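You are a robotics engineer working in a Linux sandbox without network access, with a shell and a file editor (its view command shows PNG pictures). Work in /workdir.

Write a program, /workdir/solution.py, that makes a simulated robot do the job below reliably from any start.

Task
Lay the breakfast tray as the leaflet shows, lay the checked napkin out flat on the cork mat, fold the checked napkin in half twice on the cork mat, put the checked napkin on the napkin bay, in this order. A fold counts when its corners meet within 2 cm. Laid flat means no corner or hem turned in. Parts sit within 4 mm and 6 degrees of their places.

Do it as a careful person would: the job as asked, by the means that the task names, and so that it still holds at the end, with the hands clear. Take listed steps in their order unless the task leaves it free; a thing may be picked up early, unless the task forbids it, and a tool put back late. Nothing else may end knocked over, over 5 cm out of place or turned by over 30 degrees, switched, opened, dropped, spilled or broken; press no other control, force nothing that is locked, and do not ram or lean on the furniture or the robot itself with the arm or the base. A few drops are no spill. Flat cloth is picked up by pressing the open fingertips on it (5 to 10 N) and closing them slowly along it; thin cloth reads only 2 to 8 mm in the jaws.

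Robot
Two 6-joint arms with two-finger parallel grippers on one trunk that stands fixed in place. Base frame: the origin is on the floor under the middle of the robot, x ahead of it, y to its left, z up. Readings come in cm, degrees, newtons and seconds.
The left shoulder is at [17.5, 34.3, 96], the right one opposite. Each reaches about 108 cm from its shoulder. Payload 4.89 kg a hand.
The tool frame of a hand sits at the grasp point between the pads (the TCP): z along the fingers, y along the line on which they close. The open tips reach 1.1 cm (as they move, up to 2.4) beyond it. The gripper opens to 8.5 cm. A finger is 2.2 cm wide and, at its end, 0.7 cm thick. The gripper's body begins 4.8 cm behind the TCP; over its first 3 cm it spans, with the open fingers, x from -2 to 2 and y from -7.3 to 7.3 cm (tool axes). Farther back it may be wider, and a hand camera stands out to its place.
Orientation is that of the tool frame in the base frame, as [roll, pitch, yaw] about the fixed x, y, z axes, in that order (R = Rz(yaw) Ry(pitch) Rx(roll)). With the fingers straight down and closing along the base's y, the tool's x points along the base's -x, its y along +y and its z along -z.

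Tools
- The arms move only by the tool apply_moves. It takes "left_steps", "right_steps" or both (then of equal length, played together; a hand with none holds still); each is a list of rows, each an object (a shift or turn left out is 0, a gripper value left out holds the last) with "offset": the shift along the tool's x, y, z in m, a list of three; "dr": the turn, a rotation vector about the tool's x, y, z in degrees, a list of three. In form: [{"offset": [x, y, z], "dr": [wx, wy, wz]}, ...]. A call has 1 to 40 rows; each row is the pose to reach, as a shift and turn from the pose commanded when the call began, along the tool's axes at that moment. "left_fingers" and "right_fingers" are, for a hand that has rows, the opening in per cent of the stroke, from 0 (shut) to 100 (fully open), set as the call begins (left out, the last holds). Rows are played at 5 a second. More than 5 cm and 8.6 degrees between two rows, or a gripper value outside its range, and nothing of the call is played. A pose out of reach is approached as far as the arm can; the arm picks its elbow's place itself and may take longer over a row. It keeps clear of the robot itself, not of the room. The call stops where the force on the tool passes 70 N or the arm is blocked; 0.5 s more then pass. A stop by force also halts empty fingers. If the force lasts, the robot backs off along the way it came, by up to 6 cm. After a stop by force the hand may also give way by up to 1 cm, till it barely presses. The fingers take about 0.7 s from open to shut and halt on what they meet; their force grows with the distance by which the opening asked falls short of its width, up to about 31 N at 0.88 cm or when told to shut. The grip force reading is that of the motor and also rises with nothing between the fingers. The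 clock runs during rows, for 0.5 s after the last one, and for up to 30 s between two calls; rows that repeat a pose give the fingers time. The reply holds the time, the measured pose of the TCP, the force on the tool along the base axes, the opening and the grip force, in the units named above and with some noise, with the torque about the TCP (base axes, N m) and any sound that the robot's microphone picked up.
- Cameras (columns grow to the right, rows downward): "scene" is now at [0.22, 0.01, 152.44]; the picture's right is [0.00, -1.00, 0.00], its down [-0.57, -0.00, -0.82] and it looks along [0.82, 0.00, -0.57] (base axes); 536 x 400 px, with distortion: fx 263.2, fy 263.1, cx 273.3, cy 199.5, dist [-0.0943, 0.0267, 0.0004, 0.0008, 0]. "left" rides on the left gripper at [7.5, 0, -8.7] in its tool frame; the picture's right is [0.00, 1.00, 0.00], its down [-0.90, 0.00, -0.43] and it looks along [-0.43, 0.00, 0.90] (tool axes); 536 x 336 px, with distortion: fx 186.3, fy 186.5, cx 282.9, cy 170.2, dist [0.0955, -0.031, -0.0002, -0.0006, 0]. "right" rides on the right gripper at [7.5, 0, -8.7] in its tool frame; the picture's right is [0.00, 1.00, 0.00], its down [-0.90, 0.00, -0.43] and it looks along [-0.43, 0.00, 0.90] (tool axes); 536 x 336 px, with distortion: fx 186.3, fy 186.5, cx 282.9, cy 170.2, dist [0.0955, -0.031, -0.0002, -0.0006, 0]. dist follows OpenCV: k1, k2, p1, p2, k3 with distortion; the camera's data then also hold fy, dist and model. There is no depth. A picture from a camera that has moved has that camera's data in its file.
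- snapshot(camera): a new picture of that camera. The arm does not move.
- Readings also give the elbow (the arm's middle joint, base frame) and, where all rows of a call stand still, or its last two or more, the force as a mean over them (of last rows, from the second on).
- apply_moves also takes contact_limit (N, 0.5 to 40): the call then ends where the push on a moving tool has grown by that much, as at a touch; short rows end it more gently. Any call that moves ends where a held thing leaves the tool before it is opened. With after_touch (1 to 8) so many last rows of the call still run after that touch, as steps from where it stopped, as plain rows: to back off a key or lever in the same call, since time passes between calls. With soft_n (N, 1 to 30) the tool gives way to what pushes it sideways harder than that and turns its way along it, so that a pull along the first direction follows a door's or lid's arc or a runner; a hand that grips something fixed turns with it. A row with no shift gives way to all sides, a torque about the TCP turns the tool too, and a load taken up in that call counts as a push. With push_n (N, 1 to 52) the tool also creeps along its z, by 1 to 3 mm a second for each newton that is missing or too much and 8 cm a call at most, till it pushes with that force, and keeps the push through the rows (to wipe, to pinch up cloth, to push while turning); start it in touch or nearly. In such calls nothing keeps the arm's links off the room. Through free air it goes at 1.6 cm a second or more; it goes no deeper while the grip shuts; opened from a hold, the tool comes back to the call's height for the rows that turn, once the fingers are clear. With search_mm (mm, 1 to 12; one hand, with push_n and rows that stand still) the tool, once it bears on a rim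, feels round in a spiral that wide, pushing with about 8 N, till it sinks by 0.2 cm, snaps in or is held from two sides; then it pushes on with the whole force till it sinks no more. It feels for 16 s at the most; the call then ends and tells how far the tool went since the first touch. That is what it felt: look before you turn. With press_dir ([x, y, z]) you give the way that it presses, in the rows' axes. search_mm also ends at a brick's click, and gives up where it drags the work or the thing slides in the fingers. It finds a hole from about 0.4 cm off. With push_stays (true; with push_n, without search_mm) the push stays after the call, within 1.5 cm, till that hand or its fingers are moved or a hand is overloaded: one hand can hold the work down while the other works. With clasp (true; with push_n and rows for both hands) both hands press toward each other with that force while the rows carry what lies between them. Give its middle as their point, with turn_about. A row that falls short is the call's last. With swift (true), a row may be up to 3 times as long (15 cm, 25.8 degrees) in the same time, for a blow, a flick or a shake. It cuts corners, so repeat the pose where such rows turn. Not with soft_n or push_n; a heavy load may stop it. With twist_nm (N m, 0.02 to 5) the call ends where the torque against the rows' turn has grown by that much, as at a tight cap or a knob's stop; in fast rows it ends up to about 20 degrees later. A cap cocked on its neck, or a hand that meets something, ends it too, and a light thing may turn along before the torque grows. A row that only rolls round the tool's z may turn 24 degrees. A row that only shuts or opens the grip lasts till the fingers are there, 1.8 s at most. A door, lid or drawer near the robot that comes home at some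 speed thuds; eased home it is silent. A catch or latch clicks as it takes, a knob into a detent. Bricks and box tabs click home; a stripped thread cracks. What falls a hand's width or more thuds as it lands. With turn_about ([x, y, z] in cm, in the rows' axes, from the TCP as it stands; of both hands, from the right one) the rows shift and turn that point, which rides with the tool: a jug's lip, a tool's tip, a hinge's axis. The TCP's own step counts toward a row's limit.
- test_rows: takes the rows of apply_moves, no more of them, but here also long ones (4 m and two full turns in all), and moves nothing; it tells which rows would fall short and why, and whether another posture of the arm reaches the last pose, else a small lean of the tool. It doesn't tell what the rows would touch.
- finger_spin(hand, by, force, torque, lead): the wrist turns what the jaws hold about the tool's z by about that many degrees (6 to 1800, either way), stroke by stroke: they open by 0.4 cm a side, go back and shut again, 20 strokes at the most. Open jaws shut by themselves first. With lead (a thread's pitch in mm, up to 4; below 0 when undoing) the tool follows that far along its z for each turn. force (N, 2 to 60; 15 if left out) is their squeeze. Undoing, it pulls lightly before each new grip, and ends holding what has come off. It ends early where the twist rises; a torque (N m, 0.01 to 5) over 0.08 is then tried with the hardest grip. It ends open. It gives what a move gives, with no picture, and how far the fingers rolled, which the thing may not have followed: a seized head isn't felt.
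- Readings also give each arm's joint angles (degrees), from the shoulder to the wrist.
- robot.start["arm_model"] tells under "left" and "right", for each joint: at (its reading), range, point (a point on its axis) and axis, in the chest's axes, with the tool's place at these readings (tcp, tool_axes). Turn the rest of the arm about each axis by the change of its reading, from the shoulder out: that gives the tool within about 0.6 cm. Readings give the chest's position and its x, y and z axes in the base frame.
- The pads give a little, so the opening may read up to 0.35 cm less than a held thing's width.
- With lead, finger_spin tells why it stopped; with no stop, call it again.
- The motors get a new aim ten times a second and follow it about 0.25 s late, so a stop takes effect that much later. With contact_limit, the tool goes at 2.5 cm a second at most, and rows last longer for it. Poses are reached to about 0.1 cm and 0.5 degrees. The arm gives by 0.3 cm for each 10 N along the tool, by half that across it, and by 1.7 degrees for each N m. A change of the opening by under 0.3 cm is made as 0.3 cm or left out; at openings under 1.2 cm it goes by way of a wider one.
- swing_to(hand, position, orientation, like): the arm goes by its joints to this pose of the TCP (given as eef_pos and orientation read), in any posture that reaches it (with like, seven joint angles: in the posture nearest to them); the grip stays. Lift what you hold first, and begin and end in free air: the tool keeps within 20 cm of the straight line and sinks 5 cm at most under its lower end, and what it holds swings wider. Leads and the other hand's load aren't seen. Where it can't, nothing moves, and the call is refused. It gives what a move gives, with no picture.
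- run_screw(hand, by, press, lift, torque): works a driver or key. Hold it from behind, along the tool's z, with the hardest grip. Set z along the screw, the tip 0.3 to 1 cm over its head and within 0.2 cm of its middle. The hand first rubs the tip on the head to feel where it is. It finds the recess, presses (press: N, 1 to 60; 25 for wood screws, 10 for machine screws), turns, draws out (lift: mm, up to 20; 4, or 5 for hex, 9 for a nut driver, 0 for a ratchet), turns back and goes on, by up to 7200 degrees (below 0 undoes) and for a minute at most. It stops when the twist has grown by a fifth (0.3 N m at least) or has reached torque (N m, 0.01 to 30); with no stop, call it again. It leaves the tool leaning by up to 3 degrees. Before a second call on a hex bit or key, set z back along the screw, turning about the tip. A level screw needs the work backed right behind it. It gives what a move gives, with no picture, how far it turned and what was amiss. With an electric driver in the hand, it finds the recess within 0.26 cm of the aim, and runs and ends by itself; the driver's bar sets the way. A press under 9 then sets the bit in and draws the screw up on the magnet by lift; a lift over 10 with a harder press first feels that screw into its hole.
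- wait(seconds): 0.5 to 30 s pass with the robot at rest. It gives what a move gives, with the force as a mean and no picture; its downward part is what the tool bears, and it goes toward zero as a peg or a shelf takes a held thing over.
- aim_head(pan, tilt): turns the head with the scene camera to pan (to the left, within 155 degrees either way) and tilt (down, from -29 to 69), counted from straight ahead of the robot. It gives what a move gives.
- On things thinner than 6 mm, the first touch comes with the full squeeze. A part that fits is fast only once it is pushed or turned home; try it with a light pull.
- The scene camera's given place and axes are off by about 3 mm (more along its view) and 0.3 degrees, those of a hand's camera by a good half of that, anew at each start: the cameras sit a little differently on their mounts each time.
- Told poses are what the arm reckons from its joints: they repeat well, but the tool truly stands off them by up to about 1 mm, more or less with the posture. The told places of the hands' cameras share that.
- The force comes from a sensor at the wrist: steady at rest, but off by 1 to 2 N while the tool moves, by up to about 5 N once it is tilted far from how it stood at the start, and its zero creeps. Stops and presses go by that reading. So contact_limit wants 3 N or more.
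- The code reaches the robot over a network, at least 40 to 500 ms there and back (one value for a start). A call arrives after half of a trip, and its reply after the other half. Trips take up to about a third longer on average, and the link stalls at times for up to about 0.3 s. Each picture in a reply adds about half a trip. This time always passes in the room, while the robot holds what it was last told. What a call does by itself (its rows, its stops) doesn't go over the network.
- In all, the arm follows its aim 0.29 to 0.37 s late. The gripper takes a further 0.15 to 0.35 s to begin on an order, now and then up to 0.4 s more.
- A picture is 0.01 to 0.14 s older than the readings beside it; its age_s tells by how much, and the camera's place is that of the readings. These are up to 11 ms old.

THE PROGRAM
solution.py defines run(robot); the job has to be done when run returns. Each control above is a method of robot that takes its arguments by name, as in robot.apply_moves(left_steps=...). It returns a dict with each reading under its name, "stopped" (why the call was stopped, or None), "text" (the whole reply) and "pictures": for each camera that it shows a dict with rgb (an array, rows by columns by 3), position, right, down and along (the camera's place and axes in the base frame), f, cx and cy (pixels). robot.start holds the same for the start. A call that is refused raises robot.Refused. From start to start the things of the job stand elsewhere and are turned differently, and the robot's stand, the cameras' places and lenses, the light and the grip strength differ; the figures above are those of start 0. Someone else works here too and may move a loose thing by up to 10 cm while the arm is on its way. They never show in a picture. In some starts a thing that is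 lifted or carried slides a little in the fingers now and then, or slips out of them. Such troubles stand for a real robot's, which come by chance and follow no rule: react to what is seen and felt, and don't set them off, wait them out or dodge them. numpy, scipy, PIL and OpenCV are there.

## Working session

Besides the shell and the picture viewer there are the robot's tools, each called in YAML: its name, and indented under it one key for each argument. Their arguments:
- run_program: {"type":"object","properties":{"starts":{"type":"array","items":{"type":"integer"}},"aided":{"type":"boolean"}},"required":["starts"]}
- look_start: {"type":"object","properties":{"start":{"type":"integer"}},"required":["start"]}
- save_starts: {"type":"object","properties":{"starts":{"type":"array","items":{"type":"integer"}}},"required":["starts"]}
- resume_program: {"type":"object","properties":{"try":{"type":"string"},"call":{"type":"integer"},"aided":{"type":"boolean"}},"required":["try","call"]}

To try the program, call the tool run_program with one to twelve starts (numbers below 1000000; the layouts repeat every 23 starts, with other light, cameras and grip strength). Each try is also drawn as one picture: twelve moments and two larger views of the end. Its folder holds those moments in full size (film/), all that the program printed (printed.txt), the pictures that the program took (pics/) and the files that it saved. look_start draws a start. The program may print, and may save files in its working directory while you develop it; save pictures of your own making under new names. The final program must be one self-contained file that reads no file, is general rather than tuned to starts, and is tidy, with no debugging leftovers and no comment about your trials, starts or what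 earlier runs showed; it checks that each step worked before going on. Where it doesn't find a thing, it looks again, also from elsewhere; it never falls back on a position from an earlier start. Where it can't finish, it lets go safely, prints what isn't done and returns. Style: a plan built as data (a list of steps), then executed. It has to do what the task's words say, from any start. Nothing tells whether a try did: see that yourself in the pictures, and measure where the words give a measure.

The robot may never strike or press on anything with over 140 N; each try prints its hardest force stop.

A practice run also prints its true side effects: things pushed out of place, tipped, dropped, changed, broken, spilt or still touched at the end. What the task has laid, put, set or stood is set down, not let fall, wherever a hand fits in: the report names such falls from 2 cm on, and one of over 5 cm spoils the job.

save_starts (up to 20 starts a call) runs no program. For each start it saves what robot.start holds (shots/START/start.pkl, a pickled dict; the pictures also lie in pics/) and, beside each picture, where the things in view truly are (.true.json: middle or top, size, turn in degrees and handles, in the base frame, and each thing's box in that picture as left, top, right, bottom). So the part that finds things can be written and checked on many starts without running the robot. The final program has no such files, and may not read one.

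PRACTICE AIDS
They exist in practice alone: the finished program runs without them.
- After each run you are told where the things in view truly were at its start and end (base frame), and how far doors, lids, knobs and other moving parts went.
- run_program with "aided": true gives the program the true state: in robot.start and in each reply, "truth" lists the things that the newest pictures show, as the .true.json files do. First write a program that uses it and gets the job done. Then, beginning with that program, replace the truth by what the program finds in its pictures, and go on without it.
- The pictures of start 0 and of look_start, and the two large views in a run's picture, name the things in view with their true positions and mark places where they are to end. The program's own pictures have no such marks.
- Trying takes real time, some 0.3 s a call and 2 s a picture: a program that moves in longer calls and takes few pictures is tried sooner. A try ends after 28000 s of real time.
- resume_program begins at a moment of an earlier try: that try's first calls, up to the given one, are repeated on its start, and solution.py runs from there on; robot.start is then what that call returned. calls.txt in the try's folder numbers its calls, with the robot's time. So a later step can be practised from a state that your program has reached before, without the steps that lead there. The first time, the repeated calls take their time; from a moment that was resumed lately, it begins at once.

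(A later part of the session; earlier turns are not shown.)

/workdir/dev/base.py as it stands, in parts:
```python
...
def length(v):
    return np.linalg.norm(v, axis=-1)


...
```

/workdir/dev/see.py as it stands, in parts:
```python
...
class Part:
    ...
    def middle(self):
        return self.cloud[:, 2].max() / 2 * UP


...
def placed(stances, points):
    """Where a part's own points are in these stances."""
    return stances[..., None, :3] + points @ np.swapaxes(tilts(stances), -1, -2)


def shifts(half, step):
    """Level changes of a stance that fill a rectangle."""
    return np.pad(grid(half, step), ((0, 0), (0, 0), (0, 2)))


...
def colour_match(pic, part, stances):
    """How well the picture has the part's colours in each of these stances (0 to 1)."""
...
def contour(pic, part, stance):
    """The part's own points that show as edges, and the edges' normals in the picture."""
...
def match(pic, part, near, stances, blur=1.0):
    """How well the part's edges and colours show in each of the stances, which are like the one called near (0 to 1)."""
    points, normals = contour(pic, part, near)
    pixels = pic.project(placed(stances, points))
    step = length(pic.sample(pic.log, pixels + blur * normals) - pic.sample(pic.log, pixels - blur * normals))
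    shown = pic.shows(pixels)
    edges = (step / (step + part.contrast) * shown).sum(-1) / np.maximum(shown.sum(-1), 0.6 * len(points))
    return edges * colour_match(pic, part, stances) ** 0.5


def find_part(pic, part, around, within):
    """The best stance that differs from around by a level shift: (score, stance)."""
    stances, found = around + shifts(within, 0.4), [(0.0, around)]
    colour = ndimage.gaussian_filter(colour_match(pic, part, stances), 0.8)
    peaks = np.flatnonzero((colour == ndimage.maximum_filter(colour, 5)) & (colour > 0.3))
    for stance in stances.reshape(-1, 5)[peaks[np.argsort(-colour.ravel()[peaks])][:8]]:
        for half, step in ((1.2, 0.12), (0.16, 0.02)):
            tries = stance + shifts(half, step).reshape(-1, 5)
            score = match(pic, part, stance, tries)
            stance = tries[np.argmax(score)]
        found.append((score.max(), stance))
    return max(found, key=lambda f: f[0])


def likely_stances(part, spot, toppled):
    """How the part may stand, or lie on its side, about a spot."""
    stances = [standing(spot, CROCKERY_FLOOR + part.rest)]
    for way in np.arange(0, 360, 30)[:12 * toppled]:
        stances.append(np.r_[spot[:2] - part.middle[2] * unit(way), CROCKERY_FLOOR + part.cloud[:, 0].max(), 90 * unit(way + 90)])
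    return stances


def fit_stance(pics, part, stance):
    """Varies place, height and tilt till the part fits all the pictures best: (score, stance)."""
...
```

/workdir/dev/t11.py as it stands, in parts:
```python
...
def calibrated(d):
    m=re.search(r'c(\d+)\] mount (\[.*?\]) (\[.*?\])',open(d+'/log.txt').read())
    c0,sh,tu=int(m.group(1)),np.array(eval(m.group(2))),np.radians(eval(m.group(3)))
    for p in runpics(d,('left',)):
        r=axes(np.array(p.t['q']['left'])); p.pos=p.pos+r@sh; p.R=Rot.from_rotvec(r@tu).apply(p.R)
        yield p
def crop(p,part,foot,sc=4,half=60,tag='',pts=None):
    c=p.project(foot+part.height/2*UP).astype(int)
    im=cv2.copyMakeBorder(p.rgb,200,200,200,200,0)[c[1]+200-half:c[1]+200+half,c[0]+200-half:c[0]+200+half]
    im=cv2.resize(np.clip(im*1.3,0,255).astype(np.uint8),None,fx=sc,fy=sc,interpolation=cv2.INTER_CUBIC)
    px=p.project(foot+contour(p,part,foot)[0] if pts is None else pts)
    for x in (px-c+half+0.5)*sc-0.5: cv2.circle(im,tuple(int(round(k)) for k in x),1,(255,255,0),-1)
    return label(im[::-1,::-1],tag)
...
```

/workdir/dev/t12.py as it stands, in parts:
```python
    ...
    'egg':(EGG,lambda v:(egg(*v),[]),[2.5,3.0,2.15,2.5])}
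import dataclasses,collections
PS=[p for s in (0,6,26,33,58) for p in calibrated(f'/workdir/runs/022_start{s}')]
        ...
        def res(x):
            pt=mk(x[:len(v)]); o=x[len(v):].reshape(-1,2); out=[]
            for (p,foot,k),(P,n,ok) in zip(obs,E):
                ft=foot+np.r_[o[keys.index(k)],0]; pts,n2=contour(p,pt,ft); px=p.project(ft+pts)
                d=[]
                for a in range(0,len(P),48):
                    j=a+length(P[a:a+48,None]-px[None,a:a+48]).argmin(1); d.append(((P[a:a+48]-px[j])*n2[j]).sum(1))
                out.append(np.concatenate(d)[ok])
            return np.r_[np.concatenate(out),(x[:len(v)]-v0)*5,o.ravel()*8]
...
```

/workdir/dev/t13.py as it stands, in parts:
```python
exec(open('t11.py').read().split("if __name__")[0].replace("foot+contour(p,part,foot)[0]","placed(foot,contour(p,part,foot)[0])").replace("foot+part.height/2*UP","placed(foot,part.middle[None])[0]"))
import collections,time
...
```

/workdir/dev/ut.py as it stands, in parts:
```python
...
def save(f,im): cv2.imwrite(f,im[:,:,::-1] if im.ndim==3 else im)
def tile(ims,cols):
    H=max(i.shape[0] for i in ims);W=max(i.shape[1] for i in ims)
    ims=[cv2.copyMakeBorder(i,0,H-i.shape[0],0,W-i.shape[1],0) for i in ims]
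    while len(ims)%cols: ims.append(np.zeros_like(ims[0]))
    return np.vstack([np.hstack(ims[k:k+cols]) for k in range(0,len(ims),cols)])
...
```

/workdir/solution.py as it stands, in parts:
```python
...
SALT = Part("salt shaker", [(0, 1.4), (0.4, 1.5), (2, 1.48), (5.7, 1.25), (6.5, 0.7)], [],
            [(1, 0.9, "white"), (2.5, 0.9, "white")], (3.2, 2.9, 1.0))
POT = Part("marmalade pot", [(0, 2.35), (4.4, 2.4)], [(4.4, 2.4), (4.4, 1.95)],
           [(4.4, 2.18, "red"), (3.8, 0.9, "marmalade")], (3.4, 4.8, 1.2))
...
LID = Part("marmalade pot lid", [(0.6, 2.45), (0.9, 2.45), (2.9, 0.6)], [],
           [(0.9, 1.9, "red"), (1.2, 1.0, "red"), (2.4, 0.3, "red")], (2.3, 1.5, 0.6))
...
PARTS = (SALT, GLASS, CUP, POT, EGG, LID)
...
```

View /workdir/tmp/a.png

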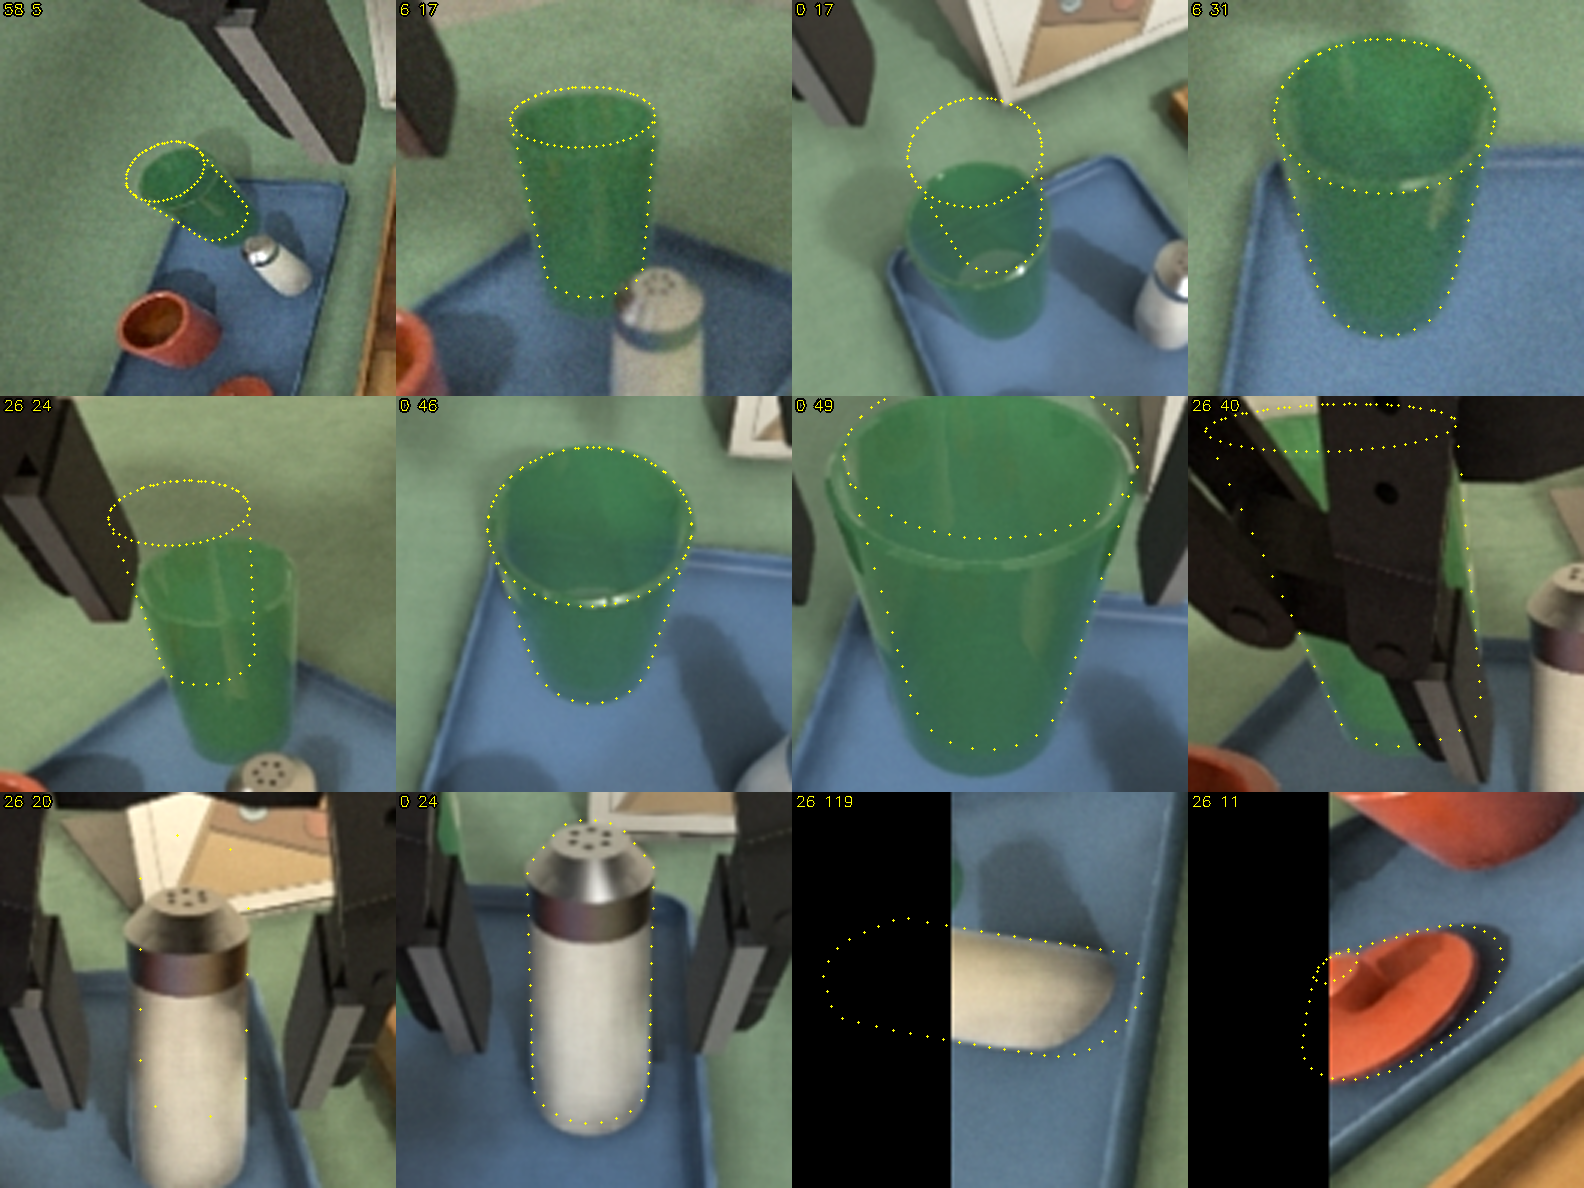

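```bash
cd /workdir/dev; python3 - <<'E'
s=open('see.py').read()
a=s.index('def find_part('); b=s.index('def likely_stances')
s=s[:a]+'''def find_part(pic, part, around, within):
    """The best stance that differs from around by a level shift: (score, stance)."""
    stances, found = around + shifts(within, 0.4), [(0.0, around)]
    colour = colour_match(pic, part, stances)
    labels, count = ndimage.label(ndimage.binary_dilation(colour > max(0.3, 0.6 * colour.max())))
    for label in 1 + np.argsort(-ndimage.maximum(colour, labels, np.arange(1, count + 1)))[:6] if count else ():
        blob = stances[labels == label]
        coarse = match(pic, part, blob.mean(0), blob, max(1.0, 0.25 * pic.K[0, 0] / length(blob.mean(0)[:3] - pic.pos)))
        for stance in blob[np.argsort(-coarse)[:3]]:
            for half, step in ((0.56, 0.08), (0.1, 0.02)):
                tries = stance + shifts(half, step).reshape(-1, 5)
                score = match(pic, part, stance, tries)
                stance = tries[np.argmax(score)]
            found.append((score.max(), stance))
    return max(found, key=lambda f: f[0])


'''+s[b:]
s=s.replace('0.6 * len(points))','0.8 * len(points))')
open('see.py','w').write(s)
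E
python3 t13.py 2>&1 | sed -E 's/np\.float(64|32)\(([^)]*)\)/\2/g; s/np\.//g' | grep -E 'glass|salt|vis|^[0-9]|close'
```

```text
('boiled egg', 'close', False_) 8 [-0.06 -0.06] [0.09 0.11] max 0.24 score [0.44 0.49 0.54]
('boiled egg', 'close', True_) 2 [-0.07 -0.08] [0.02 0.01] max 0.11 score [0.59 0.59 0.61]
('egg cup', 'close', False_) 6 [-0.13 -0.06] [0.08 0.1 ] max 0.23 score [0.48 0.48 0.53]
('egg cup', 'close', True_) 2 [-0.05 -0.05] [0.   0.04] max 0.1 score [0.59 0.6  0.62]
('juice glass', 'close', False_) 1 [-0.19 -0.15] [0. 0.] max 0.24 score [0.39 0.39 0.39]
('juice glass', 'far', False_) 18 [-0.21 -0.12] [0.11 0.11] max 0.47 score [0.55 0.55 0.58]
('juice glass', 'far', True_) 7 [-0.22 -0.03] [0.07 0.13] max 0.33 score [0.51 0.53 0.58]
('juice glass', 'hover', False_) 10 [-0.09 -0.05] [0.14 0.11] max 0.39 score [0.45 0.48 0.55]
('juice glass', 'hover', True_) 10 [-0.15 -0.03] [0.05 0.09] max 0.34 score [0.5  0.51 0.54]
('marmalade pot', 'close', False_) 13 [-0.   -0.04] [0.08 0.14] max 0.27 score [0.35 0.36 0.49]
('marmalade pot', 'close', True_) 1 [-0.01 -0.09] [0. 0.] max 0.09 score [0.51 0.51 0.51]
('marmalade pot lid', 'close', False_) 8 [ 0.02 -0.03] [0.08 0.1 ] max 0.22 score [0.4  0.41 0.53]
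('marmalade pot lid', 'close', True_) 1 [-0.03 -0.05] [0. 0.] max 0.06 score [0.51 0.51 0.51]
('salt shaker', 'close', False_) 10 [-0.22 -0.07] [0.11 0.13] max 0.5 score [0.42 0.45 0.5 ]
('salt shaker', 'far', False_) 25 [-0.11 -0.22] [0.1  0.16] max 0.55 score [0.46 0.51 0.56]
('salt shaker', 'far', True_) 7 [-0.01 -0.24] [0.11 0.18] max 0.67 score [0.44 0.51 0.62]
('salt shaker', 'hover', False_) 24 [-0.08 -0.08] [0.11 0.13] max 0.41 score [0.46 0.49 0.54]
('salt shaker', 'hover', True_) 18 [-0.01 -0.12] [0.13 0.06] max 0.45 score [0.46 0.53 0.6 ]
marmalade pot lid 33 [(0.44, 26, 11, 0.5), (0.38, 18, 7, 0.4), (0.38, 0, 7, 0.3), (0.37, 58, 20, 0.2), (0.37, 33, 20, 0.2), (0.37, 33, 17, 0.2)] | vis []
juice glass 24 [(0.25, 6, 66, 0.4), (0.24, 58, 73, 0.2), (0.24, 18, 150, 0.3), (0.22, 0, 141, 0.5), (0.21, 33, 59, 0.4), (0.18, 18, 191, 0.2)] | vis []
egg cup 12 [(0.2, 26, 109, 0.5), (0.2, 18, 167, 0.4), (0.15, 18, 11, 0.1), (0.15, 0, 17, 0.2), (0.14, 58, 62, 0.1), (0.13, 26, 38, 0.0)] | vis []
boiled egg 23 [(0.34, 0, 189, 0.3), (0.29, 18, 140, 0.5), (0.27, 58, 91, 0.0), (0.26, 18, 153, 0.0), (0.25, 33, 89, 0.0), (0.25, 18, 163, 0.2)] | vis []
salt shaker 16 [(0.31, 33, 45, 0.6), (0.3, 18, 53, 0.6), (0.27, 58, 31, 0.2), (0.25, 58, 34, 0.0), (0.23, 6, 52, 0.5), (0.22, 58, 57, 0.4)] | vis []
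marmalade pot 3 [(0.16, 6, 97, 0.2), (0.15, 58, 94, 0.2), (0.09, 33, 92, 0.1)] | vis []
45.222115993499756
```

```bash
cd /workdir/dev; python3 - <<'E'
s=open('t12.py').read()
s=s.replace("contour(p,part,foot)","contour(p,part,np.r_[foot,0,0])").replace("contour(p,pt,ft)","contour(p,pt,np.r_[ft,0,0])")
s=s.replace("import dataclasses","M={'salt':(SALT,lambda v:([(0,v[0]),(2.5,v[1]),(v[2],v[3]),(v[4],v[5])],[]),[1.48,1.42,5.7,1.2,6.45,0.6])}\nimport dataclasses").replace("part.height/2","part.middle[2]")
open('t12b.py','w').write(s)
E
python3 t12b.py
cat > t15.py <<'E'
exec(open('t13.py').read().rsplit("if __name__",1)[0])
def go(s,ns,part,top=False):
    P=[p for p in calibrated(f'/workdir/runs/022_start{s}') if p.t['n'] in ns]
    t=P[0].T[part.name]; t0=time.time()
    c=sorted((find_part(P[0],part,st,4) for st in likely_stances(part,np.array(t['centre']),top)),key=lambda f:-f[0])[:3]
    r=sorted((fit_stance(P,part,st) for _,st in c),key=lambda f:-f[0])
    sc,f=r[0]
    print(s,len(P),part.name,round(c[0][0],2),'->',[round(x[0],2) for x in r],placed(f,part.middle[None])[0]-t['centre'],f[3:],'true tilt',t['tilt'],round(time.time()-t0,1))
    return [crop(p,part,f,3,50,f"{s} {p.t['n']}") for p in P[:2]]
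ims=go(0,(149,151,158,154),POT,True)+go(18,(163,165,167),POT)+go(0,(202,),LID)+go(18,(204,),LID)
for s in (6,33,58):
    for part in PARTS: go(s,(5,15,17),part,s==6)
save('/workdir/tmp/a.png',tile(ims,6))
E
python3 t15.py 2>&1 | sed -E 's/np\.float(64|32)\(([^)]*)\)/\2/g'
```

```text
salt 24 [1.48 1.42 5.7  1.2  6.45 0.6 ] -> [1.55 1.39 5.76 1.17 6.39 0.59] med 0.25 [ 0.04 -0.05] [0.04 0.06]
0 4 marmalade pot 0.49 -> [0.63, 0.42, 0.41] [-0.03  0.04 -0.21] [28.42 -2.  ] true tilt 26 2.0
18 3 marmalade pot 0.48 -> [0.22] [-0.08 -0.05  0.02] [12.14 -4.01] true tilt 13 0.4
0 1 marmalade pot lid 0.41 -> [0.52] [-0.05  0.53 -0.5 ] [ 1.27 -7.6 ] true tilt 34 0.1
18 1 marmalade pot lid 0.35 -> [0.42] [ 3.05  0.97 -4.01] [-23.28   9.91] true tilt 12 0.1
6 3 salt shaker 0.56 -> [0.55, 0.45, 0.43] [-0.17 -0.25  0.13] [-1.78  2.47] true tilt 0 1.0
6 3 juice glass 0.57 -> [0.55, 0.48, 0.43] [-0.04 -0.08 -0.05] [0.39 2.8 ] true tilt 0 1.8
6 3 egg cup 0.56 -> [0.35, 0.32, 0.32] [-0.08  0.03 -0.75] [-7.34  8.37] true tilt 0 2.9
6 3 marmalade pot 0.6 -> [0.6, 0.6, 0.45] [-0.13 -0.21 -0.03] [-1.94  0.62] true tilt 0 1.8
6 3 boiled egg 0.6 -> [0.4, 0.39, 0.38] [-0.17 -0.11  0.12] [-2.51 -7.73] true tilt 0 1.1
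6 3 marmalade pot lid 0.5 -> [0.36, 0.34, 0.3] [0.18 0.26 0.3 ] [-14.18  14.67] true tilt 0 1.9
33 3 salt shaker 0.58 -> [0.54] [-0.15 -0.16 -0.83] [ 2.37 -8.83] true tilt 0 0.3
33 3 juice glass 0.59 -> [0.51] [-0.19 -0.12 -0.01] [-0.31 -1.03] true tilt 0 0.5
33 3 egg cup 0.59 -> [0.4] [-0.13 -0.35 -0.15] [-10.12   1.94] true tilt 0 0.7
33 3 marmalade pot 0.64 -> [0.58] [-0.03 -0.06 -0.28] [-3.77  2.43] true tilt 0 0.5
33 3 boiled egg 0.63 -> [0.42] [-0.03 -0.07 -0.06] [ 1.04 -4.73] true tilt 0 0.3
33 3 marmalade pot lid 0.53 -> [0.38] [ 1.11  0.18 -0.36] [-4.34 39.2 ] true tilt 0 0.4
58 3 salt shaker 0.62 -> [0.57] [-0.68 -0.09 -0.43] [ -0.73 -14.8 ] true tilt 0 0.3
58 3 juice glass 0.64 -> [0.54] [-0.26 -0.05 -0.09] [0.16 0.69] true tilt 0 0.5
58 3 egg cup 0.65 -> [0.44] [-0.25 -0.19 -0.36] [-4.74  0.35] true tilt 0 0.8
58 3 marmalade pot 0.66 -> [0.62] [-0.05 -0.07  0.01] [-0.19 -0.53] true tilt 0 0.5
58 3 boiled egg 0.68 -> [0.45] [-0.19 -0.07 -0.02] [-0.56 -0.53] true tilt 0 0.3
58 3 marmalade pot lid 0.58 -> [0.4] [ 1.07  0.02 -0.98] [ 3.65 40.17] true tilt 0 0.4
```

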